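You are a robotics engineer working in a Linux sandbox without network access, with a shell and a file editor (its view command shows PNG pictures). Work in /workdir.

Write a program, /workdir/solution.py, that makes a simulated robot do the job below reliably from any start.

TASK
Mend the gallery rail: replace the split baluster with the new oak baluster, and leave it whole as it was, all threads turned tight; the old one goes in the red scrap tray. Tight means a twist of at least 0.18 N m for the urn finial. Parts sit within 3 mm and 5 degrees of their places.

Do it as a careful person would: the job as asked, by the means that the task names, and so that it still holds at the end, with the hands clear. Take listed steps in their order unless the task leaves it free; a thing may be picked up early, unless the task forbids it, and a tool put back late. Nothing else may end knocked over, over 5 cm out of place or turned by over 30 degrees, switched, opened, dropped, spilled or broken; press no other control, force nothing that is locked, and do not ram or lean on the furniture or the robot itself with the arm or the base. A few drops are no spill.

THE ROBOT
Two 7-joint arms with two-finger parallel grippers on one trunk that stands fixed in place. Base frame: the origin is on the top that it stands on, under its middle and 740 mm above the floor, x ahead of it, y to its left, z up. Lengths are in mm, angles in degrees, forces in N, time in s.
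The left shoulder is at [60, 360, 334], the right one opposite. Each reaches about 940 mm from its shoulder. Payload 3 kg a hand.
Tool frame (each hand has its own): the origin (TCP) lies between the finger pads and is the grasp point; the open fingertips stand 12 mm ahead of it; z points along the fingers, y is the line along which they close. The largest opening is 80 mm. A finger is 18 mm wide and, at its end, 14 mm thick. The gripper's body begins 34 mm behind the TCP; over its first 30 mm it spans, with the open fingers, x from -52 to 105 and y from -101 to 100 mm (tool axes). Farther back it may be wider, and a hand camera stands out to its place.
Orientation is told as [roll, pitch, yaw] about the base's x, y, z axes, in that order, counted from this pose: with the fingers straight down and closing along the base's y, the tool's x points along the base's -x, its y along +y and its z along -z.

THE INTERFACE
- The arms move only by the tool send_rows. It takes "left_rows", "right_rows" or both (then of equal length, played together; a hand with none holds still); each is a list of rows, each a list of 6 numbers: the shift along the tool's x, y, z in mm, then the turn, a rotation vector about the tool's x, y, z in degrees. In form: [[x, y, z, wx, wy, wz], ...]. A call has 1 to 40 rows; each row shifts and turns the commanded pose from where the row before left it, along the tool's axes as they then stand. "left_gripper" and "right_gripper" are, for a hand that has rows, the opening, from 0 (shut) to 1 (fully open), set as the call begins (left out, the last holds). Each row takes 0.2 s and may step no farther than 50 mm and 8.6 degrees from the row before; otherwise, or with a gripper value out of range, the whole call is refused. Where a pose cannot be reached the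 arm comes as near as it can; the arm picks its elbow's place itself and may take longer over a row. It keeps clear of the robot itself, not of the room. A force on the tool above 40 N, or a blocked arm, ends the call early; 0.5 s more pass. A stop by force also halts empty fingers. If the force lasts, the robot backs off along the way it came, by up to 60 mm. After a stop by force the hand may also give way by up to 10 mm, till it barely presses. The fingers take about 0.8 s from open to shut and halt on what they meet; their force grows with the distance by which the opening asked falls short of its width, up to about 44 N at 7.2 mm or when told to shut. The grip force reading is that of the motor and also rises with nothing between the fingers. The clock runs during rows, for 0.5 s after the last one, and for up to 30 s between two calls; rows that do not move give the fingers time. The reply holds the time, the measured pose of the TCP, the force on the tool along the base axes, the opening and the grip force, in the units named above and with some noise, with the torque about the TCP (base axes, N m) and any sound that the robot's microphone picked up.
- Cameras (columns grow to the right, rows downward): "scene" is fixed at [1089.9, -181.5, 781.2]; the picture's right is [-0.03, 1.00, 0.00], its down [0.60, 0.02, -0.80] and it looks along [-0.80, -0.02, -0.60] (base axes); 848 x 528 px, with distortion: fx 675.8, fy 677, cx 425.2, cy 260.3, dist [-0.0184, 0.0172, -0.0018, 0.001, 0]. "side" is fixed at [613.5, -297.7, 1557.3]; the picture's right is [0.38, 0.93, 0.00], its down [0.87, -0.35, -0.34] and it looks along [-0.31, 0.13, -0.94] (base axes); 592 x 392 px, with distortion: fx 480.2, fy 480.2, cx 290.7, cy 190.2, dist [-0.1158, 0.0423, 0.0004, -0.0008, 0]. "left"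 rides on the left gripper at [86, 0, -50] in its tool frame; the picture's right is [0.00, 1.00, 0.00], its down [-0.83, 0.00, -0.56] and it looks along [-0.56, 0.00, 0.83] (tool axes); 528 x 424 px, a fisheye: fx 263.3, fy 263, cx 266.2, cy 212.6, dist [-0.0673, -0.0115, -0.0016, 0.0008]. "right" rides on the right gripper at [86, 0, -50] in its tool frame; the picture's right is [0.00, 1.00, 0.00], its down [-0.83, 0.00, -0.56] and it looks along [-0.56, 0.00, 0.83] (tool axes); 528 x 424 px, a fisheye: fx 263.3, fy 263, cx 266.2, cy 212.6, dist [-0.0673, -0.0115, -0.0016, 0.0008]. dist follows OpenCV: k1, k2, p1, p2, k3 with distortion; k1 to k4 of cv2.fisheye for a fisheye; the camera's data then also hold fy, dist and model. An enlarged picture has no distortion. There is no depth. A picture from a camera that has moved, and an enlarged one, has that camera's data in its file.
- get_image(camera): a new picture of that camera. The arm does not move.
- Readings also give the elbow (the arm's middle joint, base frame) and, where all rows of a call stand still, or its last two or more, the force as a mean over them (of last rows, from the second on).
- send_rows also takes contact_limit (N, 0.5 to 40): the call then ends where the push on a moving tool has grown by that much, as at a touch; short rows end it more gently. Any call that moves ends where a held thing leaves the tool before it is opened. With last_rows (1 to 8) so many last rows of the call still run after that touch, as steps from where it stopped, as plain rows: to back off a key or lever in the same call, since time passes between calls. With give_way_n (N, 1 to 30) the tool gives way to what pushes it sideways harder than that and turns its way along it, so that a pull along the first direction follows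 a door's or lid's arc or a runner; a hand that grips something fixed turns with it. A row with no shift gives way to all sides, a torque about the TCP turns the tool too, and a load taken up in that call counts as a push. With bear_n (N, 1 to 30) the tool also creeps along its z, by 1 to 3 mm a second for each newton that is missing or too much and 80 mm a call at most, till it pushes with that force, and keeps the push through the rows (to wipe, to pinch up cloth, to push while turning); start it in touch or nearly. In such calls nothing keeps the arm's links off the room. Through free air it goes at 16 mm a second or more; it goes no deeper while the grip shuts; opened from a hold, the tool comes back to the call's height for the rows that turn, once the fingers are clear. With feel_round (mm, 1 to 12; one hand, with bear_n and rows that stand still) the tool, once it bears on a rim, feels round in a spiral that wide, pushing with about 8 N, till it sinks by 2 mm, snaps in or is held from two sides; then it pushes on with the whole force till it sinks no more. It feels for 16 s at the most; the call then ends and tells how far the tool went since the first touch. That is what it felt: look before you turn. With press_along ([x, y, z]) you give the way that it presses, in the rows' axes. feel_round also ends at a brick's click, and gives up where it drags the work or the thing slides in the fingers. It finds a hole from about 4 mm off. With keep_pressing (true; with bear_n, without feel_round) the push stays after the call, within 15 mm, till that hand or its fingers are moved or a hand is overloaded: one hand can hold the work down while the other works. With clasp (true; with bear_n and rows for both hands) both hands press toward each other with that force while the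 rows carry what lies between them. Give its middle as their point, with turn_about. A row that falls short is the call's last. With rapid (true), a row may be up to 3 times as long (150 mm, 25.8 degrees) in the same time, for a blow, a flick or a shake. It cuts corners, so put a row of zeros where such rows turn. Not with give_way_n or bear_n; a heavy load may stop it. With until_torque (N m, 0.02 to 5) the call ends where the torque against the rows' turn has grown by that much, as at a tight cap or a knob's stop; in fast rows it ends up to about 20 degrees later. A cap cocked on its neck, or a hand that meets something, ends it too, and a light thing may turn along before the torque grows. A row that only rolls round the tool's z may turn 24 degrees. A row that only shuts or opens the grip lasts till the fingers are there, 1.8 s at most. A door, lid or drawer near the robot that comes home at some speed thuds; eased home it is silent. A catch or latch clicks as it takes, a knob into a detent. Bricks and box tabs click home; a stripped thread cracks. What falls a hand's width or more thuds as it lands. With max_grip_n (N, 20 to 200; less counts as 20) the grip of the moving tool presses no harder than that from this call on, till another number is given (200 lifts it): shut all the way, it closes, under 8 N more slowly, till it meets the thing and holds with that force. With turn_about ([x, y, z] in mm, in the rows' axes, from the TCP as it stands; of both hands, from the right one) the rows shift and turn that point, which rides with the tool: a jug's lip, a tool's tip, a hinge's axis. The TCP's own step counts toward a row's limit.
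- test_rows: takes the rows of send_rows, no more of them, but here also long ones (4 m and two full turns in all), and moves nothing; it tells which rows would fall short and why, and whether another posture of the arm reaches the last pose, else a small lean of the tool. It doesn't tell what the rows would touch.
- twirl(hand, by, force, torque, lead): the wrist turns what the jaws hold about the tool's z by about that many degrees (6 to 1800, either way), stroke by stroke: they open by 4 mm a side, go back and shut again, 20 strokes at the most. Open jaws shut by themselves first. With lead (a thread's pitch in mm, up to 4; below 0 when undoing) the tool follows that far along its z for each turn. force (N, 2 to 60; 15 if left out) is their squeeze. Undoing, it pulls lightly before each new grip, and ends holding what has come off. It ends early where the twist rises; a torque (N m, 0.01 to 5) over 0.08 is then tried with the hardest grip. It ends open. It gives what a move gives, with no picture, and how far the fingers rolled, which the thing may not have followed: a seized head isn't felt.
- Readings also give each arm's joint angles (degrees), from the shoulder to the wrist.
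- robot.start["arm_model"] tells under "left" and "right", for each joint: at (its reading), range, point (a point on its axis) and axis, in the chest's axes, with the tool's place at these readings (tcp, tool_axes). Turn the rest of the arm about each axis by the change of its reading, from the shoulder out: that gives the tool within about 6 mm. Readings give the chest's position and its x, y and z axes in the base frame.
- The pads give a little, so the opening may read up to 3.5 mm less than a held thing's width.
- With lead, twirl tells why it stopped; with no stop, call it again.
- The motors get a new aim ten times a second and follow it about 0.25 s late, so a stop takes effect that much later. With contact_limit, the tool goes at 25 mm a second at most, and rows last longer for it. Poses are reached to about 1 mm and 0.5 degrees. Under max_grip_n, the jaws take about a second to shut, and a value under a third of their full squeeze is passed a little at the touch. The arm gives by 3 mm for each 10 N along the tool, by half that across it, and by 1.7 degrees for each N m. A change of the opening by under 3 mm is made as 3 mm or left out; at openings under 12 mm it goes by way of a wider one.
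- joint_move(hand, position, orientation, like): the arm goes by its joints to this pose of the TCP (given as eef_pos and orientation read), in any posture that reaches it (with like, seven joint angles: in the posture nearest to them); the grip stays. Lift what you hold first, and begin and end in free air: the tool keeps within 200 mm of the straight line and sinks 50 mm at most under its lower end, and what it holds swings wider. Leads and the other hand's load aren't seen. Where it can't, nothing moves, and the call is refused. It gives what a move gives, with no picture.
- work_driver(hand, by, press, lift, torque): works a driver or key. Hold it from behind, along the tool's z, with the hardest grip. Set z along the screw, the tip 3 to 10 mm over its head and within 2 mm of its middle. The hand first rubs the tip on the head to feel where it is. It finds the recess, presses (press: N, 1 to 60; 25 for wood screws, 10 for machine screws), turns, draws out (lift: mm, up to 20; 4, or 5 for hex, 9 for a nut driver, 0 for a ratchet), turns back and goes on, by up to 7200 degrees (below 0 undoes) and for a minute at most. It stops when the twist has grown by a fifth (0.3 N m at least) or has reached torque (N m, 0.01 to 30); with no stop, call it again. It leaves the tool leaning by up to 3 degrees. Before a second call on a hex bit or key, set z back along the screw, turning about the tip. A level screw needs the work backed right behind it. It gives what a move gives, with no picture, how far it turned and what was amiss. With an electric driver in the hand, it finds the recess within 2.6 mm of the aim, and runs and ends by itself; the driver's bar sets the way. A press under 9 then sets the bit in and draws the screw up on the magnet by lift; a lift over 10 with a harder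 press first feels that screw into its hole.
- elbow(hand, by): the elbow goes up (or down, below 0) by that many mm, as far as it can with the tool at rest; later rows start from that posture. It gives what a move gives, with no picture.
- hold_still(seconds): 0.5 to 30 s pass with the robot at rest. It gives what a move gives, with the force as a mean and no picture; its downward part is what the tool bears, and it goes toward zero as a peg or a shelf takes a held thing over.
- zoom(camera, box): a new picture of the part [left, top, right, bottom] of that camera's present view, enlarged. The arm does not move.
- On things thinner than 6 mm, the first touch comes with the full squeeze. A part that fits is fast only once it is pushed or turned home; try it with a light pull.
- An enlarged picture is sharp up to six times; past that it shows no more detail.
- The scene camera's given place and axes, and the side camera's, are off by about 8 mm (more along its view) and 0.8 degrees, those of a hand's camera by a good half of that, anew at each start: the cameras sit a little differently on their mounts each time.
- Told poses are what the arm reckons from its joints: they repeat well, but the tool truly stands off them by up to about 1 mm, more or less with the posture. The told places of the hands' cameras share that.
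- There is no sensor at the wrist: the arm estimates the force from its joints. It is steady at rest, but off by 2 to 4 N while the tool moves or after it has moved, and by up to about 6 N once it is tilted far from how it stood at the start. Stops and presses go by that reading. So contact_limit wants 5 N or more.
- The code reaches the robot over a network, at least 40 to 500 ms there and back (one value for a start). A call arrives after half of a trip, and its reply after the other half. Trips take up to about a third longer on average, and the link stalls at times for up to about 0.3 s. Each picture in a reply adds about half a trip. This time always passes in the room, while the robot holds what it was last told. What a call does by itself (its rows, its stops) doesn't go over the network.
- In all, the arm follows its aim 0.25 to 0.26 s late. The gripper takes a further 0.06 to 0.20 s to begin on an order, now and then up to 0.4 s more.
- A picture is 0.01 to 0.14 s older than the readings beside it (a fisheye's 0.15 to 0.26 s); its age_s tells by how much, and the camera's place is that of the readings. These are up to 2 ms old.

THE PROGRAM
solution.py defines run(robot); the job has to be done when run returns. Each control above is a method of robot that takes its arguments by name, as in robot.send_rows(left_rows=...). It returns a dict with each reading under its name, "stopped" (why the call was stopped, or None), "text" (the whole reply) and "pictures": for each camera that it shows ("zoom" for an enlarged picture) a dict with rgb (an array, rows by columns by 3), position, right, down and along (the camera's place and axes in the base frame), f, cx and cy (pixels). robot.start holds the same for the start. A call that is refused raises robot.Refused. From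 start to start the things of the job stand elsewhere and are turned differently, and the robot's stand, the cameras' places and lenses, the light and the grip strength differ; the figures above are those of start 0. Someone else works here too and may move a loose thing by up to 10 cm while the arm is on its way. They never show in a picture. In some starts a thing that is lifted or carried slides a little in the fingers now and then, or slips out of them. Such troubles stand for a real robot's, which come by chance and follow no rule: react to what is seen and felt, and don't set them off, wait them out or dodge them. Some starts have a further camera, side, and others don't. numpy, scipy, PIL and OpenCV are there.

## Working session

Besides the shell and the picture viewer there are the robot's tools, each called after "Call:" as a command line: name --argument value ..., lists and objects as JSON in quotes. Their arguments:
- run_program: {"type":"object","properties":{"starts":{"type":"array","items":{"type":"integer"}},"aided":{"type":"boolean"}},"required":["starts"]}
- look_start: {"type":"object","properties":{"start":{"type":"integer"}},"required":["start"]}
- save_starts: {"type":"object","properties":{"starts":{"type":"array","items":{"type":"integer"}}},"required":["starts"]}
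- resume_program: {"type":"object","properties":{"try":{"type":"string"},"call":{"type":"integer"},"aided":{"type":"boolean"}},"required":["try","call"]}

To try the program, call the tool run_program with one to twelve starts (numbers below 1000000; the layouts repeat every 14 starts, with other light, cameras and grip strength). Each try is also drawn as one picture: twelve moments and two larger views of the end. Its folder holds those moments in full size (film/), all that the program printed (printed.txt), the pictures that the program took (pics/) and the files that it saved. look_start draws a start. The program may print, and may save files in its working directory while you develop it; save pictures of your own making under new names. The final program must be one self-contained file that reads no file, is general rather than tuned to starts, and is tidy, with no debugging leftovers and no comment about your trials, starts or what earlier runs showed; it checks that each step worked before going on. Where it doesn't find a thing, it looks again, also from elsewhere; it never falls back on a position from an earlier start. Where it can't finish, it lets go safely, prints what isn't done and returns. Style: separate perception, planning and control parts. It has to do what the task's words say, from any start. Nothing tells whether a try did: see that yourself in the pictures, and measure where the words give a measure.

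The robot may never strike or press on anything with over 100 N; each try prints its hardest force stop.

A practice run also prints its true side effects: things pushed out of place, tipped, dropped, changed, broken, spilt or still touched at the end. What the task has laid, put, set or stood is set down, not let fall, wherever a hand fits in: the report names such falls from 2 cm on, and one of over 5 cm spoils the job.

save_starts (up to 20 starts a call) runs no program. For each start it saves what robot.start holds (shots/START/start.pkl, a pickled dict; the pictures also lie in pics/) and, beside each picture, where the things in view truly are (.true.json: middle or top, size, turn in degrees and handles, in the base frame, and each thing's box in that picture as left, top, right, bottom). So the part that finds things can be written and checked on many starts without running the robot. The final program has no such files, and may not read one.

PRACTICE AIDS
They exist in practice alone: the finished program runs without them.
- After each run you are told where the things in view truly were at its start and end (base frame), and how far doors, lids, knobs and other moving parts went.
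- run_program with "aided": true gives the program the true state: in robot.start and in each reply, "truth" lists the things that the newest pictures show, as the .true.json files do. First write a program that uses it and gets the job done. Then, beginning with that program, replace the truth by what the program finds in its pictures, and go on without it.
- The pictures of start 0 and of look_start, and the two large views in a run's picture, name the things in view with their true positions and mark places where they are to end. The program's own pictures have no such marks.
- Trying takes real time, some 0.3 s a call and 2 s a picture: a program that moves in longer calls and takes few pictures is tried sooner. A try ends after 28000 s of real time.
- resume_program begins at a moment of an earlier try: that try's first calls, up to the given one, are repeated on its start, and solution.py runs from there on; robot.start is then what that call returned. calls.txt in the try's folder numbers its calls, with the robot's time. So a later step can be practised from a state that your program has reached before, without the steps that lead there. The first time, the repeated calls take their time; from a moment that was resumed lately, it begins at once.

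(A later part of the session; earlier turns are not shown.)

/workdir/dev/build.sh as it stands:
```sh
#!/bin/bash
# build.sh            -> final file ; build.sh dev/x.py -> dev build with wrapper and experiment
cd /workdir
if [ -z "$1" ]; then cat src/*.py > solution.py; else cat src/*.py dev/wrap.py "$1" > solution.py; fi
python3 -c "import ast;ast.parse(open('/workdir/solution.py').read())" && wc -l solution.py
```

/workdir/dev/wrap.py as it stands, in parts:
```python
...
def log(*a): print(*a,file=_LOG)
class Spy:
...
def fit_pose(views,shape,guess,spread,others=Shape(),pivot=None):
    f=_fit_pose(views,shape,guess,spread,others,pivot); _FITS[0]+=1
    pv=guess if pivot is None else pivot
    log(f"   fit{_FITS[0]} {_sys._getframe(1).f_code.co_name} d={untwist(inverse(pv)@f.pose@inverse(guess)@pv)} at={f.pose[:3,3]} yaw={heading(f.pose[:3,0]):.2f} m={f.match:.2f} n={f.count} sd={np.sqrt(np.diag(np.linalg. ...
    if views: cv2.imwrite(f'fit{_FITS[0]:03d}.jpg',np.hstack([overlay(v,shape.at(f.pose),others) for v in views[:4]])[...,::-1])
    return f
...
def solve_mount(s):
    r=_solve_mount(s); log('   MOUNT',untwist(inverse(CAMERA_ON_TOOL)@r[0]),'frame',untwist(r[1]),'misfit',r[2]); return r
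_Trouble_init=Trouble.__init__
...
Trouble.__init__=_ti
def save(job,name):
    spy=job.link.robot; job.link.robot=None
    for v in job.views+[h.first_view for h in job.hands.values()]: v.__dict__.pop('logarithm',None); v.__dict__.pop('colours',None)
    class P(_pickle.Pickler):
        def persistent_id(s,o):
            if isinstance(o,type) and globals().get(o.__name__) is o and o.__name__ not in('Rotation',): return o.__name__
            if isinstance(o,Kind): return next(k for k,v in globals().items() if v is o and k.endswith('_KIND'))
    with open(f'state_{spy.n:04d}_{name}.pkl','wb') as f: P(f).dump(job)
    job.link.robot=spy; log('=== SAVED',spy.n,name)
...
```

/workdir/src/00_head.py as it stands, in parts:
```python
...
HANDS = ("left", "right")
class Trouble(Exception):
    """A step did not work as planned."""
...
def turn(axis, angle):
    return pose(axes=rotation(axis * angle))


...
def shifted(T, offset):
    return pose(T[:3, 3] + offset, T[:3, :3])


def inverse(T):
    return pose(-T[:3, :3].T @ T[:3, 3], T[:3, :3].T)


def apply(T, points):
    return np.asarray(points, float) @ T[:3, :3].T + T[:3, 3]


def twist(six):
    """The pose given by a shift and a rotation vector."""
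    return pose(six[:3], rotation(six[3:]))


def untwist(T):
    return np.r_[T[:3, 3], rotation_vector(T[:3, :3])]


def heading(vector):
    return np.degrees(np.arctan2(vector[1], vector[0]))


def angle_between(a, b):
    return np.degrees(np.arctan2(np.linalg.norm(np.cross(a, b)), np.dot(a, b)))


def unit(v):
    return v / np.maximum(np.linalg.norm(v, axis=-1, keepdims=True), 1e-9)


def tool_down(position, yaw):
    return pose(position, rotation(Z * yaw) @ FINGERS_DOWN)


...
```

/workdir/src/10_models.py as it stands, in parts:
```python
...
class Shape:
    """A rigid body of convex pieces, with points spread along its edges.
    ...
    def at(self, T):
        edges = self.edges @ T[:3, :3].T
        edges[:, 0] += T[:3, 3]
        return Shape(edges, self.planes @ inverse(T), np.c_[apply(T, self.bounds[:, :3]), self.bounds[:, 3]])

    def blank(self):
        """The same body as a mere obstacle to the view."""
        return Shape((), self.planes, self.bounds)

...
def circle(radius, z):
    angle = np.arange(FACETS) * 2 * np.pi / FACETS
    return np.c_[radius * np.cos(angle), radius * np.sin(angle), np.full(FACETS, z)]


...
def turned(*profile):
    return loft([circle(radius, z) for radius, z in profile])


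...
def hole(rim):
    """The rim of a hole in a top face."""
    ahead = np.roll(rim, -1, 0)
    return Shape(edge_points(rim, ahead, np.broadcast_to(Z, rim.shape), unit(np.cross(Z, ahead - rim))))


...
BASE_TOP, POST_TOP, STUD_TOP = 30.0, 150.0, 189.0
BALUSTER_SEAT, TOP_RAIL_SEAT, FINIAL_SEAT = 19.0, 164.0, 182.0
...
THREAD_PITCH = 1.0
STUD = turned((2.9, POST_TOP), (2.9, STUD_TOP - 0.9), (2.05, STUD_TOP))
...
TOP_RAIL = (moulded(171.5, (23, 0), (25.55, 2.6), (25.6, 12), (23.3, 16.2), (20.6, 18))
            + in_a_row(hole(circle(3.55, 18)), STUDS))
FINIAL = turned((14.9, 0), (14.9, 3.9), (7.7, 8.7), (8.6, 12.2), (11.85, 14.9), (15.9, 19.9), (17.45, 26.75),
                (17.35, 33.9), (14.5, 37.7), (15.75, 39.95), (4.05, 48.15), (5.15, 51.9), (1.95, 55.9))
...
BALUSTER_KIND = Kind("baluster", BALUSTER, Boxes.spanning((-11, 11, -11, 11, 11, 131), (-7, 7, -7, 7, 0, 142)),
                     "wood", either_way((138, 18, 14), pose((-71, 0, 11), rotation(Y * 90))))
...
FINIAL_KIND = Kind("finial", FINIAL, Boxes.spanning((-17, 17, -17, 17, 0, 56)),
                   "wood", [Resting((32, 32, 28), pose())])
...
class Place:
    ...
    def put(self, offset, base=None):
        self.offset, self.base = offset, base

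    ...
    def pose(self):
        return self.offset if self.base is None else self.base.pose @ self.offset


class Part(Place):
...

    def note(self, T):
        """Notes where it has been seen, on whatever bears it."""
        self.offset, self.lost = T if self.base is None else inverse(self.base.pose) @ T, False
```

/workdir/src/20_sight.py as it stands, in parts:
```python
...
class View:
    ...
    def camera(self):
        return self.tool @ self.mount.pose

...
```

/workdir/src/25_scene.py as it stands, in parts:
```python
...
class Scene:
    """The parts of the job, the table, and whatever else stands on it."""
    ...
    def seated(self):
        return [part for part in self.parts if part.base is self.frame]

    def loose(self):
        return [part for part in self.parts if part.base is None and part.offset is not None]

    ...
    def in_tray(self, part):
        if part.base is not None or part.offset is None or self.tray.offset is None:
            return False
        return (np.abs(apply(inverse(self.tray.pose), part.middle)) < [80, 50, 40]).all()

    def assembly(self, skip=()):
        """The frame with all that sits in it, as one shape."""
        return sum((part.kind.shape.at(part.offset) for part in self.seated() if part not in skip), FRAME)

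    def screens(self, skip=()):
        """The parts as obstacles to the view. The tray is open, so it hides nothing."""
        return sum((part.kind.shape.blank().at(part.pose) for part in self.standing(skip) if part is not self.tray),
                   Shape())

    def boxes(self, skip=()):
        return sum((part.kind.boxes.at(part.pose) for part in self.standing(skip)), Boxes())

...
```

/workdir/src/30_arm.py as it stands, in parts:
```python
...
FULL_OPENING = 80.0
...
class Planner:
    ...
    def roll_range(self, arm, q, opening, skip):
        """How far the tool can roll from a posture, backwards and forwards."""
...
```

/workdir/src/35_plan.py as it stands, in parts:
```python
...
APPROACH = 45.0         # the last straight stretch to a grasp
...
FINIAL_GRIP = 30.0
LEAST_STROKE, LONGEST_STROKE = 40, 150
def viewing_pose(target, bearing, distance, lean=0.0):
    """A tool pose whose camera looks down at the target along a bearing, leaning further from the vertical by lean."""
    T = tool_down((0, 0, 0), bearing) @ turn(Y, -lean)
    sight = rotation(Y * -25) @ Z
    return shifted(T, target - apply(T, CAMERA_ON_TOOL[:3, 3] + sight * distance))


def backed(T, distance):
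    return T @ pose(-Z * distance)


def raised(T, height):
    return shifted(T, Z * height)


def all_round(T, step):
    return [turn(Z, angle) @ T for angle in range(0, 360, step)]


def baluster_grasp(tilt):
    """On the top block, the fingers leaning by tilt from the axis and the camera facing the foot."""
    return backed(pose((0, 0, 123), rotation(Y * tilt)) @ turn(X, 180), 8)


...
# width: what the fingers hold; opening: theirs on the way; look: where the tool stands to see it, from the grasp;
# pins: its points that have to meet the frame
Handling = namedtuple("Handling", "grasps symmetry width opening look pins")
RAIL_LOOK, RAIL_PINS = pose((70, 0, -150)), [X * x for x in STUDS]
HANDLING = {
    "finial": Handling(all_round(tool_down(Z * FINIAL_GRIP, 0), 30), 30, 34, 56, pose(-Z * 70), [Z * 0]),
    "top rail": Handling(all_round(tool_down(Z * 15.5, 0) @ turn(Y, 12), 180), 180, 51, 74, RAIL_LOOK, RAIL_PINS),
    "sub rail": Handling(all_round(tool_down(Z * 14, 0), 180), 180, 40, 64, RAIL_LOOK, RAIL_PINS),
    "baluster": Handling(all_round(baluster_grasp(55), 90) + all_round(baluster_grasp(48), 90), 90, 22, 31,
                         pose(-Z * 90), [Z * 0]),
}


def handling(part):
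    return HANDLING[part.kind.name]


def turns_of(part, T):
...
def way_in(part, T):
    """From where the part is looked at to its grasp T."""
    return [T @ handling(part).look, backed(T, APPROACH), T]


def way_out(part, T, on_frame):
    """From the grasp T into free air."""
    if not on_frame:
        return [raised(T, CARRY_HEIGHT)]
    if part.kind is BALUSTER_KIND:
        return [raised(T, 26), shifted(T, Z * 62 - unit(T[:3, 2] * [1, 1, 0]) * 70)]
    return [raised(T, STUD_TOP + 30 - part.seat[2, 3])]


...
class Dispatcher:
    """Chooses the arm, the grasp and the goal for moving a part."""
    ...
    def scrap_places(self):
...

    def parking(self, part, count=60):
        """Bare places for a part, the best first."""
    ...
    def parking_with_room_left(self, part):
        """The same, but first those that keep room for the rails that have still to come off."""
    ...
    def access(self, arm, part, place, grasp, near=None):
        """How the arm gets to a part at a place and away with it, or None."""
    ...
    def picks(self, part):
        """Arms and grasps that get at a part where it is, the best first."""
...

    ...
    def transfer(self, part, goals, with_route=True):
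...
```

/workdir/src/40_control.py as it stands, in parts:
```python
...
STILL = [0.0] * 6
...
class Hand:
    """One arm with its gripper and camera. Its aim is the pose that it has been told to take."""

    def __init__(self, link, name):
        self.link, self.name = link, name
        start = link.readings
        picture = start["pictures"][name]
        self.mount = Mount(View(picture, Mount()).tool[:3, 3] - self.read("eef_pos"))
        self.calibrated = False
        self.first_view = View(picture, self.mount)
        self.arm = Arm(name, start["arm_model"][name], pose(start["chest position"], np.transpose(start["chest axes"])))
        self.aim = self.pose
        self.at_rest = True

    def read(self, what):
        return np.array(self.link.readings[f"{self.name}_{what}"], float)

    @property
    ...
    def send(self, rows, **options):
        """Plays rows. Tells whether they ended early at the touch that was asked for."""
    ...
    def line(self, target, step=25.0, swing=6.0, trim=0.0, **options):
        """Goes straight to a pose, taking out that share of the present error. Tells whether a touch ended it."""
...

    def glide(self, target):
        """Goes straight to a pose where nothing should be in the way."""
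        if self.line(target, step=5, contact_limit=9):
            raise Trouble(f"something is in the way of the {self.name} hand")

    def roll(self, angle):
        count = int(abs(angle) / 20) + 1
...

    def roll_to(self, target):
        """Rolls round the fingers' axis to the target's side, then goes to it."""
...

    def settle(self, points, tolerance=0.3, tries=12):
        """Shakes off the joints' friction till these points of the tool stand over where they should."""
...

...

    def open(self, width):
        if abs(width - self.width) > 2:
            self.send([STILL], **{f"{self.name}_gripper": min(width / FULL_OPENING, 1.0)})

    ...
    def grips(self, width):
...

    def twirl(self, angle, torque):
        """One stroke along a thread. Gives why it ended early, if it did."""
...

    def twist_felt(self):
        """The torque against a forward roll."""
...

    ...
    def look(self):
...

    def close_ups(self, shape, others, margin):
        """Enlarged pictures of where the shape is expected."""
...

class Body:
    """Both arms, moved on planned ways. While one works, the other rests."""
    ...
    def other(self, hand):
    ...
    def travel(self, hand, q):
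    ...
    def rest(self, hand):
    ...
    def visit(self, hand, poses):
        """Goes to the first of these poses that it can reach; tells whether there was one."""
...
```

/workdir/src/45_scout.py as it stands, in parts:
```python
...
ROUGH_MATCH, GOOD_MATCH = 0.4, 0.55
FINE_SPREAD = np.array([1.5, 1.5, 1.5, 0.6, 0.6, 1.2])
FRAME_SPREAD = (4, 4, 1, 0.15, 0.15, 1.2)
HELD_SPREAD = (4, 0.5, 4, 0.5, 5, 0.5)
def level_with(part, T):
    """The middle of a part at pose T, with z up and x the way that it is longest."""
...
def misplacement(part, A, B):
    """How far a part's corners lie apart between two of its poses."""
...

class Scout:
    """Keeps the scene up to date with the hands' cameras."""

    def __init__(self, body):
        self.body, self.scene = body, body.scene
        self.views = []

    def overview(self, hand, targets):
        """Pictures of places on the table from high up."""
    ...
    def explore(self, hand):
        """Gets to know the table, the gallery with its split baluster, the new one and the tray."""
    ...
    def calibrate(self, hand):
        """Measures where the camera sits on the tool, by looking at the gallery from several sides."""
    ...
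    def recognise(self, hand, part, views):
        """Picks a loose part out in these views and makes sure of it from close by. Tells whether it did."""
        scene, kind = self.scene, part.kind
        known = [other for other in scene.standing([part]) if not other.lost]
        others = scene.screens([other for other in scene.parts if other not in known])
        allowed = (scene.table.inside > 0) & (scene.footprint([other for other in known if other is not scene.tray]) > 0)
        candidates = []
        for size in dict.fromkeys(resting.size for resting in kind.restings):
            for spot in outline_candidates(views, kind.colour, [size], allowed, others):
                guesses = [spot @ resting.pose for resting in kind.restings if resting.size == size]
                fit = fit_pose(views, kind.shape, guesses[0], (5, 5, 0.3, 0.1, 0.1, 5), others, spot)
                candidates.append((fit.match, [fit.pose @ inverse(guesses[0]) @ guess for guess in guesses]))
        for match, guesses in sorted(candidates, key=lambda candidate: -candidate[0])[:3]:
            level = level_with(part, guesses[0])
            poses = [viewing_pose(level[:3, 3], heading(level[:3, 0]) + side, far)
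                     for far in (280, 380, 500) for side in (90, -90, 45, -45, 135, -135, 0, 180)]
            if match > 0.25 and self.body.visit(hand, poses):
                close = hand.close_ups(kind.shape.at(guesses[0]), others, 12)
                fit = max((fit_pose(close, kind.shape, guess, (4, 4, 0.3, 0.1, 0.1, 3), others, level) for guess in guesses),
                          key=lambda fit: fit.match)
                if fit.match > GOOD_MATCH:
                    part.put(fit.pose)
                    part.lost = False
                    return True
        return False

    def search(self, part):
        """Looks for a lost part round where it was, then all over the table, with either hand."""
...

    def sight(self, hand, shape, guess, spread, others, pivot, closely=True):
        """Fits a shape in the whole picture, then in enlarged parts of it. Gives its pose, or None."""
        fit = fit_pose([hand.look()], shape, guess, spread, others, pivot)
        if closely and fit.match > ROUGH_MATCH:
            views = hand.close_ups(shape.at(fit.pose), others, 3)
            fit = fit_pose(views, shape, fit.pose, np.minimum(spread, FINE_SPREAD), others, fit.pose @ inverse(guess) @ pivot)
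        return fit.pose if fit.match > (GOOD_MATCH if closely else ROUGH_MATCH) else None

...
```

```bash
cd /workdir && python3 - <<'E'
def sub(f,a,b,n=1):
    s=open(f).read(); assert s.count(a)>=1,(f,a); open(f,'w').write(s.replace(a,b) if n==0 else s.replace(a,b,n))
s=open('src/45_scout.py').read()
i=s.index('    def sight(self')
s=s[:i]+'''    def sight(self, hand, shape, guess, spread, others, pivot):
        """Fits a shape in the whole picture, then in enlarged parts of it. Gives its pose and those, or None."""
        fit = fit_pose([hand.look()], shape, guess, spread, others, pivot)
        if fit.match > ROUGH_MATCH:
            views = hand.close_ups(shape.at(fit.pose), others, 3)
            fit = fit_pose(views, shape, fit.pose, np.minimum(spread, FINE_SPREAD), others,
                           fit.pose @ inverse(guess) @ pivot)
            if fit.match > GOOD_MATCH:
                return fit.pose, views
        return None, []

    def measure(self, hand, part):
        """Measures a loose part, or the frame that bears it, from where the hand is. Gives the pictures."""
        scene, held = self.scene, self.body.held(hand)
        blind = held.kind.shape.blank().at(held.pose) if held else Shape()
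        if scene.frame in (part, part.base):
            part, shape, spread = scene.frame, scene.assembly(), FRAME_SPREAD
            others, pivot = scene.screens([part] + scene.seated()), part.pose
        else:
            shape, spread = part.kind.shape, (3, 3, 0.05, 0.05, 0.05, 0.01 if part.kind is FINIAL_KIND else 2)
            others, pivot = scene.screens([part]), level_with(part, part.pose)
        T, views = self.sight(hand, shape, part.pose, spread, others + blind, pivot)
        if T is None:
            part.lose()
            raise Trouble(f"the {part.name} is not where it was")
        part.note(T)
        return views

    def confirm(self, hand, part):
        """Makes sure at a glance that a part is still where it is taken to be."""
        unscrewed = part.kind is FINIAL_KIND and part.base is self.scene.frame and not part.tight
        spread = (1.5, 1.5, 3 if unscrewed else 0.05, 0.05, 0.05, 0.01 if part.kind is FINIAL_KIND else 0.5)
        fit = fit_pose([hand.look()], part.kind.shape, part.pose, spread, self.scene.screens([part]),
                       level_with(part, part.pose))
        if fit.match < ROUGH_MATCH or misplacement(part, fit.pose, part.pose) > (9 if unscrewed else 4):
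            if part.base is None:
                part.lose()
            raise Trouble(f"the {part.name} is not where it was")

    def measure_held(self, hand, part):
        """Measures how a part lies between the fingers."""
        if not hand.grips(handling(part).width):
            raise Trouble(f"the {part.name} has left the fingers")
        for spread in (HELD_SPREAD, np.multiply(HELD_SPREAD, [3, 1, 3, 1, 3, 1])):
            T, _ = self.sight(hand, part.kind.shape, part.pose, spread, self.scene.screens(), hand.pose)
            if T is not None:
                return part.note(T)
        raise Trouble(f"the {part.name} does not lie properly in the fingers")

    def stud_foot(self, hand, part):
        """Where the stud for a held finial comes out of the top rail."""
        scene, seat = self.scene, self.scene.frame.pose @ part.seat
        shape = STUD.at(pose(-Z * FINIAL_SEAT)) + hole(circle(3.55, 0))
        others = FINIAL.blank().at(part.pose) + TOP_RAIL.blank().at(scene.top_rail.pose)
        views = hand.close_ups(turned((15, 0), (15, 1)).at(seat), others, 3)
        fit = fit_pose(views, shape, seat, (1.5, 1.5, 0.02, 0.02, 0.02, 0.01), others)
        return (fit.pose if fit.match > GOOD_MATCH else seat)[:3, 3]

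    def inspect(self):
        """Looks at the mended gallery from the side and into the tray, and notes what is out of place."""
        scene = self.scene
        target, yaw = apply(scene.frame.pose, Z * 120), heading(scene.frame.pose[:3, 0])
        hand = self.post([viewing_pose(target, yaw + bearing, far, lean) for lean in (25, 12) for far in (330, 400)
                          for bearing in (90, 270, 65, 115, 245, 295)])
        views = self.measure(hand, scene.frame)
        for part in scene.seated():
            fit = fit_pose(views, part.kind.shape, part.pose, (0.3, 0.3, 3, 0.3, 0.5, 0.01), scene.screens([part]))
            if fit.count > 30 and (fit.match < ROUGH_MATCH or misplacement(part, fit.pose, part.pose) > 2.5):
                part.astray = True
        hand = self.post(poses_over(scene.tray, scene.tray.pose))
        self.measure(hand, scene.tray)
        self.measure(hand, scene.split)

    def post(self, poses):
        """Brings a calibrated hand to one of these poses, and gives that hand."""
        for hand in self.body.hands.values():
            if hand.calibrated and self.body.visit(hand, poses):
                return hand
        raise Trouble("there is no place to look from")
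'''
s=s.replace('''            level = level_with(part, guesses[0])
            poses = [viewing_pose(level[:3, 3], heading(level[:3, 0]) + side, far)
                     for far in (280, 380, 500) for side in (90, -90, 45, -45, 135, -135, 0, 180)]
            if match > 0.25 and self.body.visit(hand, poses):
                close = hand.close_ups(kind.shape.at(guesses[0]), others, 12)
''','''            if match > 0.25 and self.body.visit(hand, poses_over(part, guesses[0])):
                close, level = hand.close_ups(kind.shape.at(guesses[0]), others, 12), level_with(part, guesses[0])
''').replace('''                    part.put(fit.pose)
                    part.lost = False
''','''                    part.note(fit.pose)
''').replace('''class Scout:''','''def poses_over(part, T):
    """Tool poses from which to see a loose part at pose T, the best first."""
    level = level_with(part, T)
    return [viewing_pose(level[:3, 3], heading(level[:3, 0]) + side, far)
            for far in (280, 380, 500) for side in (90, -90, 45, -45, 135, -135, 0, 180)]


class Scout:''')
open('src/45_scout.py','w').write(s)
sub('src/10_models.py','''    def note(self, T):''','''    def lose(self):
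        """Notes that it has to be looked for on the table."""
        self.put(self.pose)
        self.lost = True

    def note(self, T):''')
sub('src/35_plan.py','''# pins: its points that have to meet the frame
Handling = namedtuple("Handling", "grasps symmetry width opening look pins")''','''# pins: its points that have to meet the frame; entry: how high over its seat they meet it
Handling = namedtuple("Handling", "grasps symmetry width opening look pins entry")''')
s=open('src/35_plan.py').read()
i=s.index('HANDLING = {'); j=s.index('def handling')
s=s[:i]+'''HANDLING = {
    "finial": Handling(all_round(tool_down(Z * FINIAL_GRIP, 0), 30), 30, 34, 56,
                       pose(-Z * 70), [Z * 0], STUD_TOP - FINIAL_SEAT),
    "top rail": Handling(all_round(tool_down(Z * 15.5, 0) @ turn(Y, 12), 180), 180, 51, 74,
                         RAIL_LOOK, RAIL_PINS, STUD_TOP - TOP_RAIL_SEAT),
    "sub rail": Handling(all_round(tool_down(Z * 14, 0), 180), 180, 40, 64,
                         RAIL_LOOK, RAIL_PINS, STUD_TOP - POST_TOP),
    "baluster": Handling(all_round(baluster_grasp(55), 90) + all_round(baluster_grasp(48), 90), 90, 22, 31,
                         pose(-Z * 90), [Z * 0], BASE_TOP - BALUSTER_SEAT),
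}


'''+s[j:]
s=s.replace('''    if part.kind is BALUSTER_KIND:
        return [raised(T, 26), shifted(T, Z * 62 - unit(T[:3, 2] * [1, 1, 0]) * 70)]
    return [raised(T, STUD_TOP + 30 - part.seat[2, 3])]''','''    if part.kind is BALUSTER_KIND:
        return [raised(T, 26), shifted(T, Z * 62 - unit(T[:3, 2] * [1, 1, 0]) * 70)]
    return [raised(T, handling(part).entry + 30)]''')
open('src/35_plan.py','w').write(s)
sub('src/40_control.py','''        self.at_rest = True

    def read''','''        self.at_rest = True
        self.opening = FULL_OPENING
        self.way_back = []

    def read''')
sub('src/40_control.py','''    """One arm with its gripper and camera. Its aim is the pose that it has been told to take."""
''','''    """One arm with its gripper and camera.

    aim: the pose that it has been told to take; way_back: poses that lead from there into free air
    """
''')
sub('src/40_control.py','''    def glide(self, target):
        """Goes straight to a pose where nothing should be in the way."""
        if self.line(target, step=5, contact_limit=9):
            raise Trouble(f"something is in the way of the {self.name} hand")
''','''    def glide(self, target, limit=9):
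        """Goes straight to a pose where nothing should be in the way."""
        if self.line(target, step=5, contact_limit=limit):
            raise Trouble(f"something is in the way of the {self.name} hand")

    def lower(self, target):
        """Goes slowly down to a pose or to a touch; tells whether it touched. A stop well short is tried again."""
        touched = self.line(target, step=2, contact_limit=6)
        if touched and self.pose[2, 3] - target[2, 3] > 5.5:
            self.aim = raised(target, self.pose[2, 3] - target[2, 3])
            self.send([STILL])
            touched = self.line(target, step=1, contact_limit=7)
        return touched

    def back_out(self):
        while self.way_back:
            self.glide(self.way_back[0], 15)
            del self.way_back[0]
''')
sub('src/40_control.py','''    def open(self, width):
        if abs''','''    def open(self, width):
        self.opening = width
        if abs''')
E
cat > src/47_joiner.py <<'E'


# =============================================================================
# Control: handling the parts
# =============================================================================

SQUARED_BY_PADS = np.array([1, 0, 1, 0, 1, 0])
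MOST_TURNS = 10
SNUG, TIGHT, TIGHT_ENOUGH = 0.3, 0.33, 0.24   # N m


class Joiner:
    """Takes parts up, sets them down, fits them and turns their threads."""

    def __init__(self, body, scout):
        self.body, self.scout, self.scene = body, scout, body.scene

    def look_at(self, hand, part, access):
        """Goes to where an access begins and measures the part there, which has to be about where it was."""
        self.body.rest(self.body.other(hand))
        self.body.travel(hand, access.postures[0])
        before = part.pose
        self.scout.measure(hand, part)
        if misplacement(part, before, part.pose) > 12:
            raise Trouble(f"the {part.name} has been moved")

    def approach(self, hand, part, grasp, access):
        """Brings the open fingers round a part."""
        hand.open(handling(part).opening)
        self.look_at(hand, part, access)
        _, near, T = way_in(part, part.pose @ grasp)
        hand.line(near, trim=0.6)
        self.scout.confirm(hand, part)
        hand.way_back = [near]
        hand.glide(T)
        hand.settle([X * 20, -X * 20], 0.4)

    def take(self, hand, part, grasp, access):
        on_frame = part.base is self.scene.frame
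        self.approach(hand, part, grasp, access)
        out = way_out(part, hand.aim, on_frame)
        if on_frame and part.kind is FINIAL_KIND:
            self.unscrew(hand, part, access)
        else:
            miss = untwist(inverse(hand.pose) @ part.pose @ grasp)
            hand.close()
            if not hand.grips(handling(part).width):
                raise Trouble(f"the fingers did not get the {part.name}")
            part.put(twist(miss * SQUARED_BY_PADS) @ inverse(grasp), hand)
        part.astray = False
        hand.way_back = out
        hand.back_out()
        self.scout.measure_held(hand, part)

    def bring(self, hand, part, access):
        """Carries a held part to its place, and leaves it there."""
        scene, place = self.scene, access.place
        if place.base is scene.tray:
            self.look_at(hand, scene.tray, access)
        self.body.travel(hand, access.postures[-1])
        if place.base is not scene.frame:
            self.set_down(hand, part, place)
        elif part.kind is FINIAL_KIND:
            self.screw_on(hand, part, access)
        else:
            self.fit_in(hand, part, place)
        self.leave(hand, part)

    def leave(self, hand, part):
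        hand.open(handling(part).opening)
        hand.way_back = [backed(hand.aim, APPROACH)]
        hand.back_out()
        self.scout.confirm(hand, part)

    def set_down(self, hand, part, place):
        self.scout.measure_held(hand, part)
        T = place.pose @ inverse(part.offset)
        hand.line(raised(T, 45), trim=0.6)
        hand.way_back = way_out(part, T, False)
        hand.glide(raised(T, 8))
        if not hand.lower(raised(T, -4)) or abs(hand.pose[2, 3] - T[2, 3]) > 4:
            raise Trouble(f"the {part.name} did not come to rest where it should")
        part.put(place.pose)

    def fit_in(self, hand, part, place):
        """Lowers a baluster into its mortise, or a rail over the studs."""
        pins, entry = handling(part).pins, handling(part).entry
        for _ in range(3):
            self.scout.measure_held(hand, part)
            if part.kind is BALUSTER_KIND:
                self.scout.measure(hand, self.scene.frame)
            T = place.pose @ inverse(part.offset)
            for above in way_out(part, T, True)[::-1]:
                hand.line(above, trim=0.6)
            hand.way_back = way_out(part, T, True)
            hand.glide(raised(T, entry + 5))
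            hand.settle(apply(part.offset, pins))
            if self.sinks(hand, part, place, T, entry - 8) and self.sinks(hand, part, place, T, 0):
                return part.put(place.offset, self.scene.frame)
            hand.back_out()
        raise Trouble(f"the {part.name} does not go into its place")

    def sinks(self, hand, part, place, T, height):
        """Lowers a held part to a height over its seat; tells whether it got there squarely."""
        hand.lower(raised(T, height or -3))
        self.scout.measure_held(hand, part)
        pins = handling(part).pins
        return np.abs(apply(part.pose, pins) - apply(raised(place.pose, height), pins)).max() < 3

    def stroke(self, hand, part, access):
        """Where the forward stroke at a finial begins, from the planned grasp, and how long it is."""
        low, high = self.body.planner.roll_range(hand.arm, access.postures[2], handling(part).opening, [part])
        length = int(min(high - low, LONGEST_STROKE))
        return float(np.clip(-length / 2, low, high - length)), length

    def drive(self, hand, start, angle, torque):
        """Turns a finial by strokes that each begin at the pose start. Gives why that ended."""
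        for turned_so_far in range(angle, MOST_TURNS * 360 * np.sign(angle), angle):
            ending = hand.twirl(angle, torque)
            if ending:
                return ending
            height = max(start[2, 3] - THREAD_PITCH * turned_so_far / 360, FINIAL_SEAT + FINIAL_GRIP - 1)
            hand.roll_to(raised(start, height - start[2, 3]))
        return "the thread has no end"

    def unscrew(self, hand, part, access):
        """From open fingers round a finial to holding it just over its stud."""
        T, (first, length) = hand.aim, self.stroke(hand, part, access)
        hand.roll_to(T @ turn(Z, first + length))
        part.tight = False
        ending = self.drive(hand, hand.aim, -length, 0.8)
        if "come off" not in ending or not hand.grips(handling(part).width):
            raise Trouble(f"the finial does not come off: {ending}")
        hand.close()
        part.put(inverse(tool_down(Z * FINIAL_GRIP, 0)), hand)
        hand.way_back = [raised(hand.aim, 30)]
        hand.glide(raised(hand.aim, 12), 15)
        hand.roll_to(raised(T, hand.aim[2, 3] - T[2, 3]))

    def screw_on(self, hand, part, access):
        first, length = self.stroke(hand, part, access)
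        hand.roll(first)
        self.scout.measure_held(hand, part)
        if angle_between(part.offset[:3, 2], -Z) > 3 or np.hypot(*part.offset[:2, 3]) > 2.5:
            raise Trouble("the finial sits askew in the fingers")
        self.scout.measure(hand, self.scene.frame)
        foot, entry = self.scout.stud_foot(hand, part), handling(part).entry
        on_axis = tool_down(foot + Z * FINIAL_GRIP, heading(-hand.aim[:3, 0]))
        T = pose(foot, on_axis[:3, :3]) @ pose(-part.offset[:3, 3])
        hand.way_back = way_out(part, T, True)
        hand.line(raised(T, entry + 6), trim=0.6)
        hand.settle([part.offset[:3, 3]])
        if not hand.lower(raised(T, entry - 5)):
            raise Trouble("the finial did not meet its stud")
        part.put(part.seat, self.scene.frame)
        self.tighten(hand, part, raised(on_axis, entry - 1), length)

    def retighten(self, hand, part, grasp, access):
        self.approach(hand, part, grasp, access)
        first, length = self.stroke(hand, part, access)
        hand.roll_to(hand.aim @ turn(Z, first))
        self.tighten(hand, part, hand.aim, length)
        self.leave(hand, part)

    def tighten(self, hand, part, start, length):
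        """Turns a finial down its thread, then on in small steps till the twist is plainly high enough."""
        ending = self.drive(hand, start, length, SNUG)
        if "twist" not in ending:
            part.astray = True
            raise Trouble(f"the finial does not come tight: {ending}")
        hand.roll_to(raised(start, FINIAL_SEAT + FINIAL_GRIP - start[2, 3]))
        hand.close(30)
        felt, most = [0, 0], 0
        while len(felt) < 15 and most < TIGHT:
            hand.roll(3)
            hand.send([STILL])
            felt.append(hand.twist_felt())
            most = max(most, np.mean(felt[-3:]))
        part.tight = most > TIGHT_ENOUGH
        if not part.tight:
            raise Trouble("the finial is not tight yet")
E
cat > src/50_job.py <<'E'


# =============================================================================
# The job
# =============================================================================

MOST_SETBACKS = 25


class Job:
    """Does whatever step the state of the scene calls for, till none is left."""

    def __init__(self, robot):
        self.scene = Scene()
        self.body = Body(robot, self.scene)
        self.dispatcher = Dispatcher(self.body.planner)
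        self.scout = Scout(self.body)
        self.joiner = Joiner(self.body, self.scout)
        self.inspected = False
        self.setbacks = 0

    def next_step(self):
        """What is due, as its name and a function that does it, or None when all is done."""
        scene, body, dispatcher = self.scene, self.body, self.dispatcher
        if scene.split is None:
            return "find the parts", lambda: self.scout.explore(body.hands[HANDS[self.setbacks % 2]])
        for hand in body.hands.values():
            if body.held(hand):
                return f"put the {body.held(hand).name} aside", lambda: self.put_aside(hand)
        for part in scene.parts:
            if part.lost:
                return f"find the {part.name}", lambda: self.scout.search(part)
        missing = sorted((part for part in scene.loose() if part.seat is not None and part is not scene.split),
                         key=lambda part: part.seat[2, 3])
        wrong = [part for part in scene.seated() if part.astray or part is scene.split]
        lowest = min((part.seat[2, 3] for part in wrong + missing), default=np.inf)
        in_the_way = wrong + [part for part in scene.seated() if part.seat[2, 3] > lowest]
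        part = max(in_the_way, key=lambda part: part.seat[2, 3], default=scene.split)
        if part is not scene.split:
            return f"take off the {part.name}", lambda: self.move(part, dispatcher.parking_with_room_left(part))
        if not scene.in_tray(part):
            return f"scrap the {part.name}", lambda: self.move(part, dispatcher.scrap_places())
        for part in scene.finials:
            if part.base is scene.frame and not part.tight:
                return "tighten the finial", lambda: self.retighten(part)
        for part in missing:
            return f"fit the {part.name}", lambda: self.move(part, dispatcher.seat(part))
        if not self.inspected:
            return "check the result", self.inspect
        return None

    def ready(self, arm):
        """The hand of an arm, its camera calibrated."""
        hand = self.body.hands[arm.name]
        if not hand.calibrated:
            self.scout.calibrate(hand)
        return hand

    def move(self, part, goals):
        self.inspected = False
        arm, grasp, pick, drop = self.dispatcher.transfer(part, goals)
        hand = self.ready(arm)
        if drop.place.base is self.scene.frame and handling(part).pins is RAIL_PINS:
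            self.joiner.look_at(hand, self.scene.frame, drop)
        self.joiner.take(hand, part, grasp, pick)
        self.joiner.bring(hand, part, drop)

    def put_aside(self, hand):
        part = self.body.held(hand)
        drops = self.dispatcher.drops(hand.arm, part, inverse(part.offset), self.dispatcher.parking(part), hand.arm.q)
        if not drops:
            raise Trouble(f"no place for the {part.name}")
        self.joiner.bring(hand, part, drops[0])

    def retighten(self, part):
        for arm, grasp, pick in self.dispatcher.picks(part):
            return self.joiner.retighten(self.ready(arm), part, grasp, pick)
        raise Trouble("no way to get at the finial")

    def inspect(self):
        self.scout.inspect()
        self.inspected = True

    def recover(self):
        """Brings both hands into free air after a step has gone wrong."""
        for hand in self.body.hands.values():
            part = self.body.held(hand)
            if part and not hand.grips(handling(part).width):
                part.lose()
            with suppress(Trouble):
                if not self.body.held(hand):
                    hand.open(hand.opening)
                hand.back_out()
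            hand.way_back = []

    def work(self):
        while self.setbacks < MOST_SETBACKS:
            step = self.next_step()
            if step is None:
                return
            try:
                print(f"Step: {step[0]}")
                step[1]()
            except Trouble as trouble:
                print(f"Setback: {trouble}")
                self.setbacks += 1
                self.recover()

    def finish(self):
        """Leaves the hands empty and clear, and tells how the job stands."""
        for hand in self.body.hands.values():
            with suppress(Trouble):
                if self.body.held(hand):
                    self.put_aside(hand)
            self.recover()
            with suppress(Trouble):
                self.body.rest(hand)
        step = self.next_step()
        print(f"Not done. Still to do, first of all: {step[0]}" if step else "The gallery rail is mended.")


def run(robot):
    job = Job(robot)
    job.work()
    job.finish()
E
python3 - <<'E'
s=open('/workdir/dev/wrap.py').read()
i=s.index('def save(')
s=s[:i]+'''def _link(job): return job.body.hands['left'].link
def save(job,name):
    link=_link(job); spy=link.robot; link.robot=None
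    for v in job.scout.views+[h.first_view for h in job.body.hands.values()]: v.__dict__.pop('logarithm',None); v.__dict__.pop('colours',None)
    keep=job.scout.views
    if name!='explored': job.scout.views=[]
    class P(_pickle.Pickler):
        def persistent_id(s,o):
            if isinstance(o,type) and globals().get(o.__name__) is o and o.__name__ not in('Rotation',): return o.__name__
            if isinstance(o,Kind): return next(k for k,v in globals().items() if v is o and k.endswith('_KIND'))
    link.readings.pop('pictures',None)
    with open(f'state_{spy.n:04d}_{name}.pkl','wb') as f: P(f).dump(job)
    job.scout.views=keep
    link.robot=spy; log('=== SAVED',spy.n,name)
def load(robot,pattern):
    import glob
    path=glob.glob(pattern)[0]
    class U(_pickle.Unpickler):
        def persistent_load(s,k): return globals()[k]
    job=U(open(path,'rb')).load(); _link(job).robot=Spy(robot,int(_os.path.basename(path).split('_')[1]))
    return job
_print=print
def print(*a): _print(*a); log('###',f'{_time.time()-_T0:.0f}s cpu={_time.process_time():.0f}',*a)
_next_step=Job.next_step
def _ns(job):
    step=_next_step(job)
    if job.scene.split is not None:
        save(job,'explored' if not getattr(job,'_ex',0) else (step[0] if step else 'done').replace(' ','-')); job._ex=1
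    return step
Job.next_step=_ns
_transfer=Dispatcher.transfer
def _tr(s,part,goals,with_route=True):
    t0=_time.process_time(); t=_transfer(s,part,goals,with_route); P=t.drop.place.pose
    log(f'   PLAN {part.name} {t.arm.name} scores {t.pick.score:.1f} {t.drop.score:.1f} to {apply(P,part.kind.boxes.centre.mean(0))} yaw {heading(level_with(part,P)[:3,0]):.0f} cpu {_time.process_time()-t0:.0f}'); return t
Dispatcher.transfer=_tr
_mh=Scout.measure_held
def _m(s,hand,part):
    o=part.offset; _mh(s,hand,part); g=min(handling(part).grasps,key=lambda g:np.abs(untwist(part.offset@g)).sum())
    log('   HELD',part.name,'change',untwist(part.offset@inverse(o)),'vs nominal',untwist(part.offset@g),'at',part.pose[:3,3])
Scout.measure_held=_m
'''
s=s.replace("'frame',untwist(r[1]),'misfit',r[2])","'frame',untwist(r[1]))")
open('/workdir/dev/wrap.py','w').write(s)
E
cat > dev/x8.py <<'E'
def run(robot):
    job=Job(Spy(robot))
    job.scout.explore(job.body.hands['left'])
    job.next_step()
    for p in (job.scene.frame,job.scene.split,job.scene.new,job.scene.tray): log('FOUND',p.name,p.middle,heading(level_with(p,p.pose)[:3,0]))
    log('CLUTTER',np.c_[job.scene.clutter.centre[:,:2],job.scene.clutter.half[:,:2]].astype(int).tolist())
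E
dev/build.sh dev/x8.py
```

```text
2051 solution.py
```

Call:
run_program --starts '[0,2]' --aided true

```text
start 0: the program crashed; ended at 2 s after 1 calls; force stops 0; side effects: none; picture: runs/018_start0/film.png
truly, at the start (base frame, mm): gallery base rail middle [148.0, -87.0, 95.0], turned 29.0 degrees; oak baluster middle [51.0, -143.0, 90.0], turned 29.0 degrees; oak baluster middle [99.0, -115.0, 90.0], turned 29.0 degrees; oak baluster middle [148.0, -87.0, 90.0], turned 29.0 degrees; oak baluster middle [433.0, -61.0, 11.0], turned 53.0 degrees; oak baluster middle [246.0, -32.0, 90.0], turned 29.0 degrees; mortised sub rail middle [148.0, -87.0, 157.0], turned 29.0 degrees; molded top rail middle [148.0, -87.0, 173.0], turned 29.0 degrees; urn finial middle [2.0, -170.0, 209.0], turned 29.0 degrees; urn finial middle [294.0, -5.0, 209.0], turned 29.0 degrees; split baluster middle [197.0, -60.0, 90.0], turned 29.0 degrees; red scrap tray top [417.0, 106.0, 4.0], turned 45.0 degrees; red scrap tray middle [417.0, 106.0, 15.0], turned 45.0 degrees
truly, at the end (base frame, mm): gallery base rail middle [148.0, -87.0, 95.0], turned 29.0 degrees; oak baluster middle [51.0, -143.0, 90.0], turned 29.0 degrees; oak baluster middle [99.0, -115.0, 90.0], turned 29.0 degrees; oak baluster middle [148.0, -87.0, 90.0], turned 29.0 degrees; oak baluster middle [433.0, -61.0, 11.0], turned 53.0 degrees; oak baluster middle [246.0, -32.0, 90.0], turned 29.0 degrees; mortised sub rail middle [148.0, -87.0, 157.0], turned 29.0 degrees; molded top rail middle [148.0, -87.0, 173.0], turned 29.0 degrees; urn finial middle [2.0, -170.0, 209.0], turned 29.0 degrees; urn finial middle [294.0, -5.0, 209.0], turned 29.0 degrees; split baluster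 middle [197.0, -60.0, 90.0], turned 29.0 degrees; red scrap tray top [417.0, 106.0, 4.0], turned 45.0 degrees; red scrap tray middle [417.0, 106.0, 15.0], turned 45.0 degrees
Traceback (most recent call last):
  File "solution.py", line 2048, in run
    job.scout.explore(job.body.hands['left'])
    ~~~~~~~~~~~~~~~~~^^^^^^^^^^^^^^^^^^^^^^^^
  File "solution.py", line 1475, in explore
    self.views += self.overview(hand, SURVEY)
                  ~~~~~~~~~~~~~^^^^^^^^^^^^^^
  File "solution.py", line 1468, in overview
    if self.body.visit(hand, [viewing_pose(target, away + side, 540) for side in (180, 135, -135, 90, -90, 0)]):
       ~~~~~~~~~~~~~~~^^^^^^^^^^^^^^^^^^^^^^^^^^^^^^^^^^^^^^^^^^^^^^^^^^^^^^^^^^^^^^^^^^^^^^^^^^^^^^^^^^^^^^^^^
  File "solution.py", line 1416, in visit
    self.rest(self.other(hand))
    ~~~~~~~~~^^^^^^^^^^^^^^^^^^
  File "solution.py", line 1409, in rest
    self.travel(hand, q)
    ~~~~~~~~~~~^^^^^^^^^
  File "solution.py", line 1404, in travel
    hand.follow(self.planner.route(hand.arm, hand.arm.q, q, hand.width, load))
    ~~~~~~~~~~~^^^^^^^^^^^^^^^^^^^^^^^^^^^^^^^^^^^^^^^^^^^^^^^^^^^^^^^^^^^^^^^
  File "solution.py", line 1340, in follow
    stopped = self.link.call("joint_move", hand=self.name, position=T[:3, 3].tolist(),
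              ~~~~~~~~~~~~~~^^^^^^^^^^^^^^^^^^^^^^^^^^^^^^^^^^^^^^^^^^^^^^^^^^^^^^^^^^
  File "solution.py", line 1223, in call
    reply = getattr(self.robot, control)(**arguments)
  File "solution.py", line 1979, in g
    log(o)
    ~~~^^^
  File "solution.py", line 1961, in log
    def log(*a): print(*a,file=_LOG)
                 ~~~~~^^^^^^^^^^^^^^
TypeError: print() got an unexpected keyword argument 'file'

start 2: the program crashed; ended at 2 s after 1 calls; force stops 0; side effects: none; picture: runs/018_start2/film.png
truly, at the start (base frame, mm): gallery base rail middle [208.0, -79.0, 95.0], turned 109.0 degrees; oak baluster middle [244.0, -185.0, 90.0], turned 109.0 degrees; oak baluster middle [226.0, -132.0, 90.0], turned 109.0 degrees; oak baluster middle [208.0, -79.0, 90.0], turned 109.0 degrees; oak baluster middle [349.0, 163.0, 11.0], turned 98.0 degrees; oak baluster middle [172.0, 27.0, 90.0], turned 109.0 degrees; mortised sub rail middle [208.0, -79.0, 157.0], turned 109.0 degrees; molded top rail middle [208.0, -79.0, 173.0], turned 109.0 degrees; urn finial middle [262.0, -238.0, 209.0], turned 109.0 degrees; urn finial middle [154.0, 80.0, 209.0], turned 109.0 degrees; split baluster middle [190.0, -26.0, 90.0], turned 109.0 degrees; red scrap tray top [220.0, 270.0, 4.0], turned 90.0 degrees
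truly, at the end (base frame, mm): gallery base rail middle [208.0, -79.0, 95.0], turned 109.0 degrees; oak baluster middle [244.0, -185.0, 90.0], turned 109.0 degrees; oak baluster middle [226.0, -132.0, 90.0], turned 109.0 degrees; oak baluster middle [208.0, -79.0, 90.0], turned 109.0 degrees; oak baluster middle [349.0, 163.0, 11.0], turned 98.0 degrees; oak baluster middle [172.0, 27.0, 90.0], turned 109.0 degrees; mortised sub rail middle [208.0, -79.0, 157.0], turned 109.0 degrees; molded top rail middle [208.0, -79.0, 173.0], turned 109.0 degrees; urn finial middle [262.0, -238.0, 209.0], turned 109.0 degrees; urn finial middle [154.0, 80.0, 209.0], turned 109.0 degrees; split baluster middle [190.0, -26.0, 90.0], turned 109.0 degrees; red scrap tray top [220.0, 270.0, 4.0], turned 90.0 degrees
Traceback (most recent call last):
  File "solution.py", line 2048, in run
    job.scout.explore(job.body.hands['left'])
    ~~~~~~~~~~~~~~~~~^^^^^^^^^^^^^^^^^^^^^^^^
  File "solution.py", line 1475, in explore
    self.views += self.overview(hand, SURVEY)
                  ~~~~~~~~~~~~~^^^^^^^^^^^^^^
  File "solution.py", line 1468, in overview
    if self.body.visit(hand, [viewing_pose(target, away + side, 540) for side in (180, 135, -135, 90, -90, 0)]):
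       ~~~~~~~~~~~~~~~^^^^^^^^^^^^^^^^^^^^^^^^^^^^^^^^^^^^^^^^^^^^^^^^^^^^^^^^^^^^^^^^^^^^^^^^^^^^^^^^^^^^^^^^^
  File "solution.py", line 1416, in visit
    self.rest(self.other(hand))
    ~~~~~~~~~^^^^^^^^^^^^^^^^^^
  File "solution.py", line 1409, in rest
    self.travel(hand, q)
    ~~~~~~~~~~~^^^^^^^^^
  File "solution.py", line 1404, in travel
    hand.follow(self.planner.route(hand.arm, hand.arm.q, q, hand.width, load))
    ~~~~~~~~~~~^^^^^^^^^^^^^^^^^^^^^^^^^^^^^^^^^^^^^^^^^^^^^^^^^^^^^^^^^^^^^^^
  File "solution.py", line 1340, in follow
    stopped = self.link.call("joint_move", hand=self.name, position=T[:3, 3].tolist(),
              ~~~~~~~~~~~~~~^^^^^^^^^^^^^^^^^^^^^^^^^^^^^^^^^^^^^^^^^^^^^^^^^^^^^^^^^^
  File "solution.py", line 1223, in call
    reply = getattr(self.robot, control)(**arguments)
  File "solution.py", line 1979, in g
    log(o)
    ~~~^^^
  File "solution.py", line 1961, in log
    def log(*a): print(*a,file=_LOG)
                 ~~~~~^^^^^^^^^^^^^^
TypeError: print() got an unexpected keyword argument 'file'
```

```bash
cd /workdir && sed -i 's/^def log(\*a): print(\*a,file=_LOG)/_print=print\ndef log(*a): _print(*a,file=_LOG)/' dev/wrap.py && python3 - <<'E'
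s=open('/workdir/dev/wrap.py').read()
s=s.replace("_print=print\ndef print","def print")
open('/workdir/dev/wrap.py','w').write(s)
E
dev/build.sh dev/x8.py; python3 -m pyflakes solution.py 2>&1 | head
```

```text
2051 solution.py
python3.13: No module named pyflakes
```

Call:
run_program --starts '[0,2]' --aided true

```text
start 0: the program crashed; ended at 91 s after 60 calls; force stops 0; side effects: none; picture: runs/019_start0/film.png
truly, at the start (base frame, mm): gallery base rail middle [148.0, -87.0, 95.0], turned 29.0 degrees; oak baluster middle [51.0, -143.0, 90.0], turned 29.0 degrees; oak baluster middle [99.0, -115.0, 90.0], turned 29.0 degrees; oak baluster middle [148.0, -87.0, 90.0], turned 29.0 degrees; oak baluster middle [433.0, -61.0, 11.0], turned 53.0 degrees; oak baluster middle [246.0, -32.0, 90.0], turned 29.0 degrees; mortised sub rail middle [148.0, -87.0, 157.0], turned 29.0 degrees; molded top rail middle [148.0, -87.0, 173.0], turned 29.0 degrees; urn finial middle [2.0, -170.0, 209.0], turned 29.0 degrees; urn finial middle [294.0, -5.0, 209.0], turned 29.0 degrees; split baluster middle [197.0, -60.0, 90.0], turned 29.0 degrees; red scrap tray top [417.0, 106.0, 4.0], turned 45.0 degrees; red scrap tray middle [417.0, 106.0, 15.0], turned 45.0 degrees
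truly, at the end (base frame, mm): gallery base rail middle [148.0, -87.0, 95.0], turned 29.0 degrees; oak baluster middle [51.0, -143.0, 90.0], turned 29.0 degrees; oak baluster middle [99.0, -115.0, 90.0], turned 29.0 degrees; oak baluster middle [148.0, -87.0, 90.0], turned 29.0 degrees; oak baluster middle [433.0, -61.0, 11.0], turned 53.0 degrees; oak baluster middle [246.0, -32.0, 90.0], turned 29.0 degrees; mortised sub rail middle [148.0, -87.0, 157.0], turned 29.0 degrees; molded top rail middle [148.0, -87.0, 173.0], turned 29.0 degrees; urn finial middle [2.0, -170.0, 209.0], turned 29.0 degrees; urn finial middle [294.0, -5.0, 209.0], turned 29.0 degrees; split baluster middle [197.0, -60.0, 90.0], turned 29.0 degrees; red scrap tray top [417.0, 106.0, 4.0], turned 45.0 degrees
Traceback (most recent call last):
  File "solution.py", line 2048, in run
    job.scout.explore(job.body.hands['left'])
    ~~~~~~~~~~~~~~~~~^^^^^^^^^^^^^^^^^^^^^^^^
  File "solution.py", line 1480, in explore
    split = self.find_split()
  File "solution.py", line 1530, in find_split
    raise Trouble("no baluster is marked as split")
<run_path>.Trouble: no baluster is marked as split

start 2: the program crashed; ended at 64 s after 48 calls; force stops 0; side effects: none; picture: runs/019_start2/film.png
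truly, at the start (base frame, mm): gallery base rail middle [208.0, -79.0, 95.0], turned 109.0 degrees; oak baluster middle [244.0, -185.0, 90.0], turned 109.0 degrees; oak baluster middle [226.0, -132.0, 90.0], turned 109.0 degrees; oak baluster middle [208.0, -79.0, 90.0], turned 109.0 degrees; oak baluster middle [349.0, 163.0, 11.0], turned 98.0 degrees; oak baluster middle [172.0, 27.0, 90.0], turned 109.0 degrees; mortised sub rail middle [208.0, -79.0, 157.0], turned 109.0 degrees; molded top rail middle [208.0, -79.0, 173.0], turned 109.0 degrees; urn finial middle [262.0, -238.0, 209.0], turned 109.0 degrees; urn finial middle [154.0, 80.0, 209.0], turned 109.0 degrees; split baluster middle [190.0, -26.0, 90.0], turned 109.0 degrees; red scrap tray top [220.0, 270.0, 4.0], turned 90.0 degrees
truly, at the end (base frame, mm): gallery base rail middle [208.0, -79.0, 95.0], turned 109.0 degrees; oak baluster middle [244.0, -185.0, 90.0], turned 109.0 degrees; oak baluster middle [226.0, -132.0, 90.0], turned 109.0 degrees; oak baluster middle [208.0, -79.0, 90.0], turned 109.0 degrees; oak baluster middle [349.0, 163.0, 11.0], turned 98.0 degrees; oak baluster middle [172.0, 27.0, 90.0], turned 109.0 degrees; mortised sub rail middle [208.0, -79.0, 157.0], turned 109.0 degrees; molded top rail middle [208.0, -79.0, 173.0], turned 109.0 degrees; urn finial middle [262.0, -238.0, 209.0], turned 109.0 degrees; urn finial middle [154.0, 80.0, 209.0], turned 109.0 degrees; split baluster middle [190.0, -26.0, 90.0], turned 109.0 degrees; red scrap tray top [220.0, 270.0, 4.0], turned 90.0 degrees
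Traceback (most recent call last):
  File "solution.py", line 1223, in call
    reply = getattr(self.robot, control)(**arguments)
  File "solution.py", line 1969, in g
    try: r=f(**kw)
           ~^^^^^^
Refused: it found no way there; nothing moved

During handling of the above exception, another exception occurred:

Traceback (most recent call last):
  File "solution.py", line 2048, in run
    job.scout.explore(job.body.hands['left'])
    ~~~~~~~~~~~~~~~~~^^^^^^^^^^^^^^^^^^^^^^^^
  File "solution.py", line 1478, in explore
    self.calibrate(hand)
    ~~~~~~~~~~~~~~^^^^^^
  File "solution.py", line 1506, in calibrate
    if not self.body.visit(hand, [viewing_pose(target, yaw + bearing, far, lean) for far in (330, 390)]):
           ~~~~~~~~~~~~~~~^^^^^^^^^^^^^^^^^^^^^^^^^^^^^^^^^^^^^^^^^^^^^^^^^^^^^^^^^^^^^^^^^^^^^^^^^^^^^^
  File "solution.py", line 1417, in visit
    self.travel(hand, reach.postures[0])
    ~~~~~~~~~~~^^^^^^^^^^^^^^^^^^^^^^^^^
  File "solution.py", line 1404, in travel
    hand.follow(self.planner.route(hand.arm, hand.arm.q, q, hand.width, load))
    ~~~~~~~~~~~^^^^^^^^^^^^^^^^^^^^^^^^^^^^^^^^^^^^^^^^^^^^^^^^^^^^^^^^^^^^^^^
  File "solution.py", line 1340, in follow
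    stopped = self.link.call("joint_move", hand=self.name, position=T[:3, 3].tolist(),
              ~~~~~~~~~~~~~~^^^^^^^^^^^^^^^^^^^^^^^^^^^^^^^^^^^^^^^^^^^^^^^^^^^^^^^^^^
  File "solution.py", line 1225, in call
    raise Trouble(f"{control} was refused: {refusal}")
<run_path>.Trouble: joint_move was refused: it found no way there; nothing moved
```

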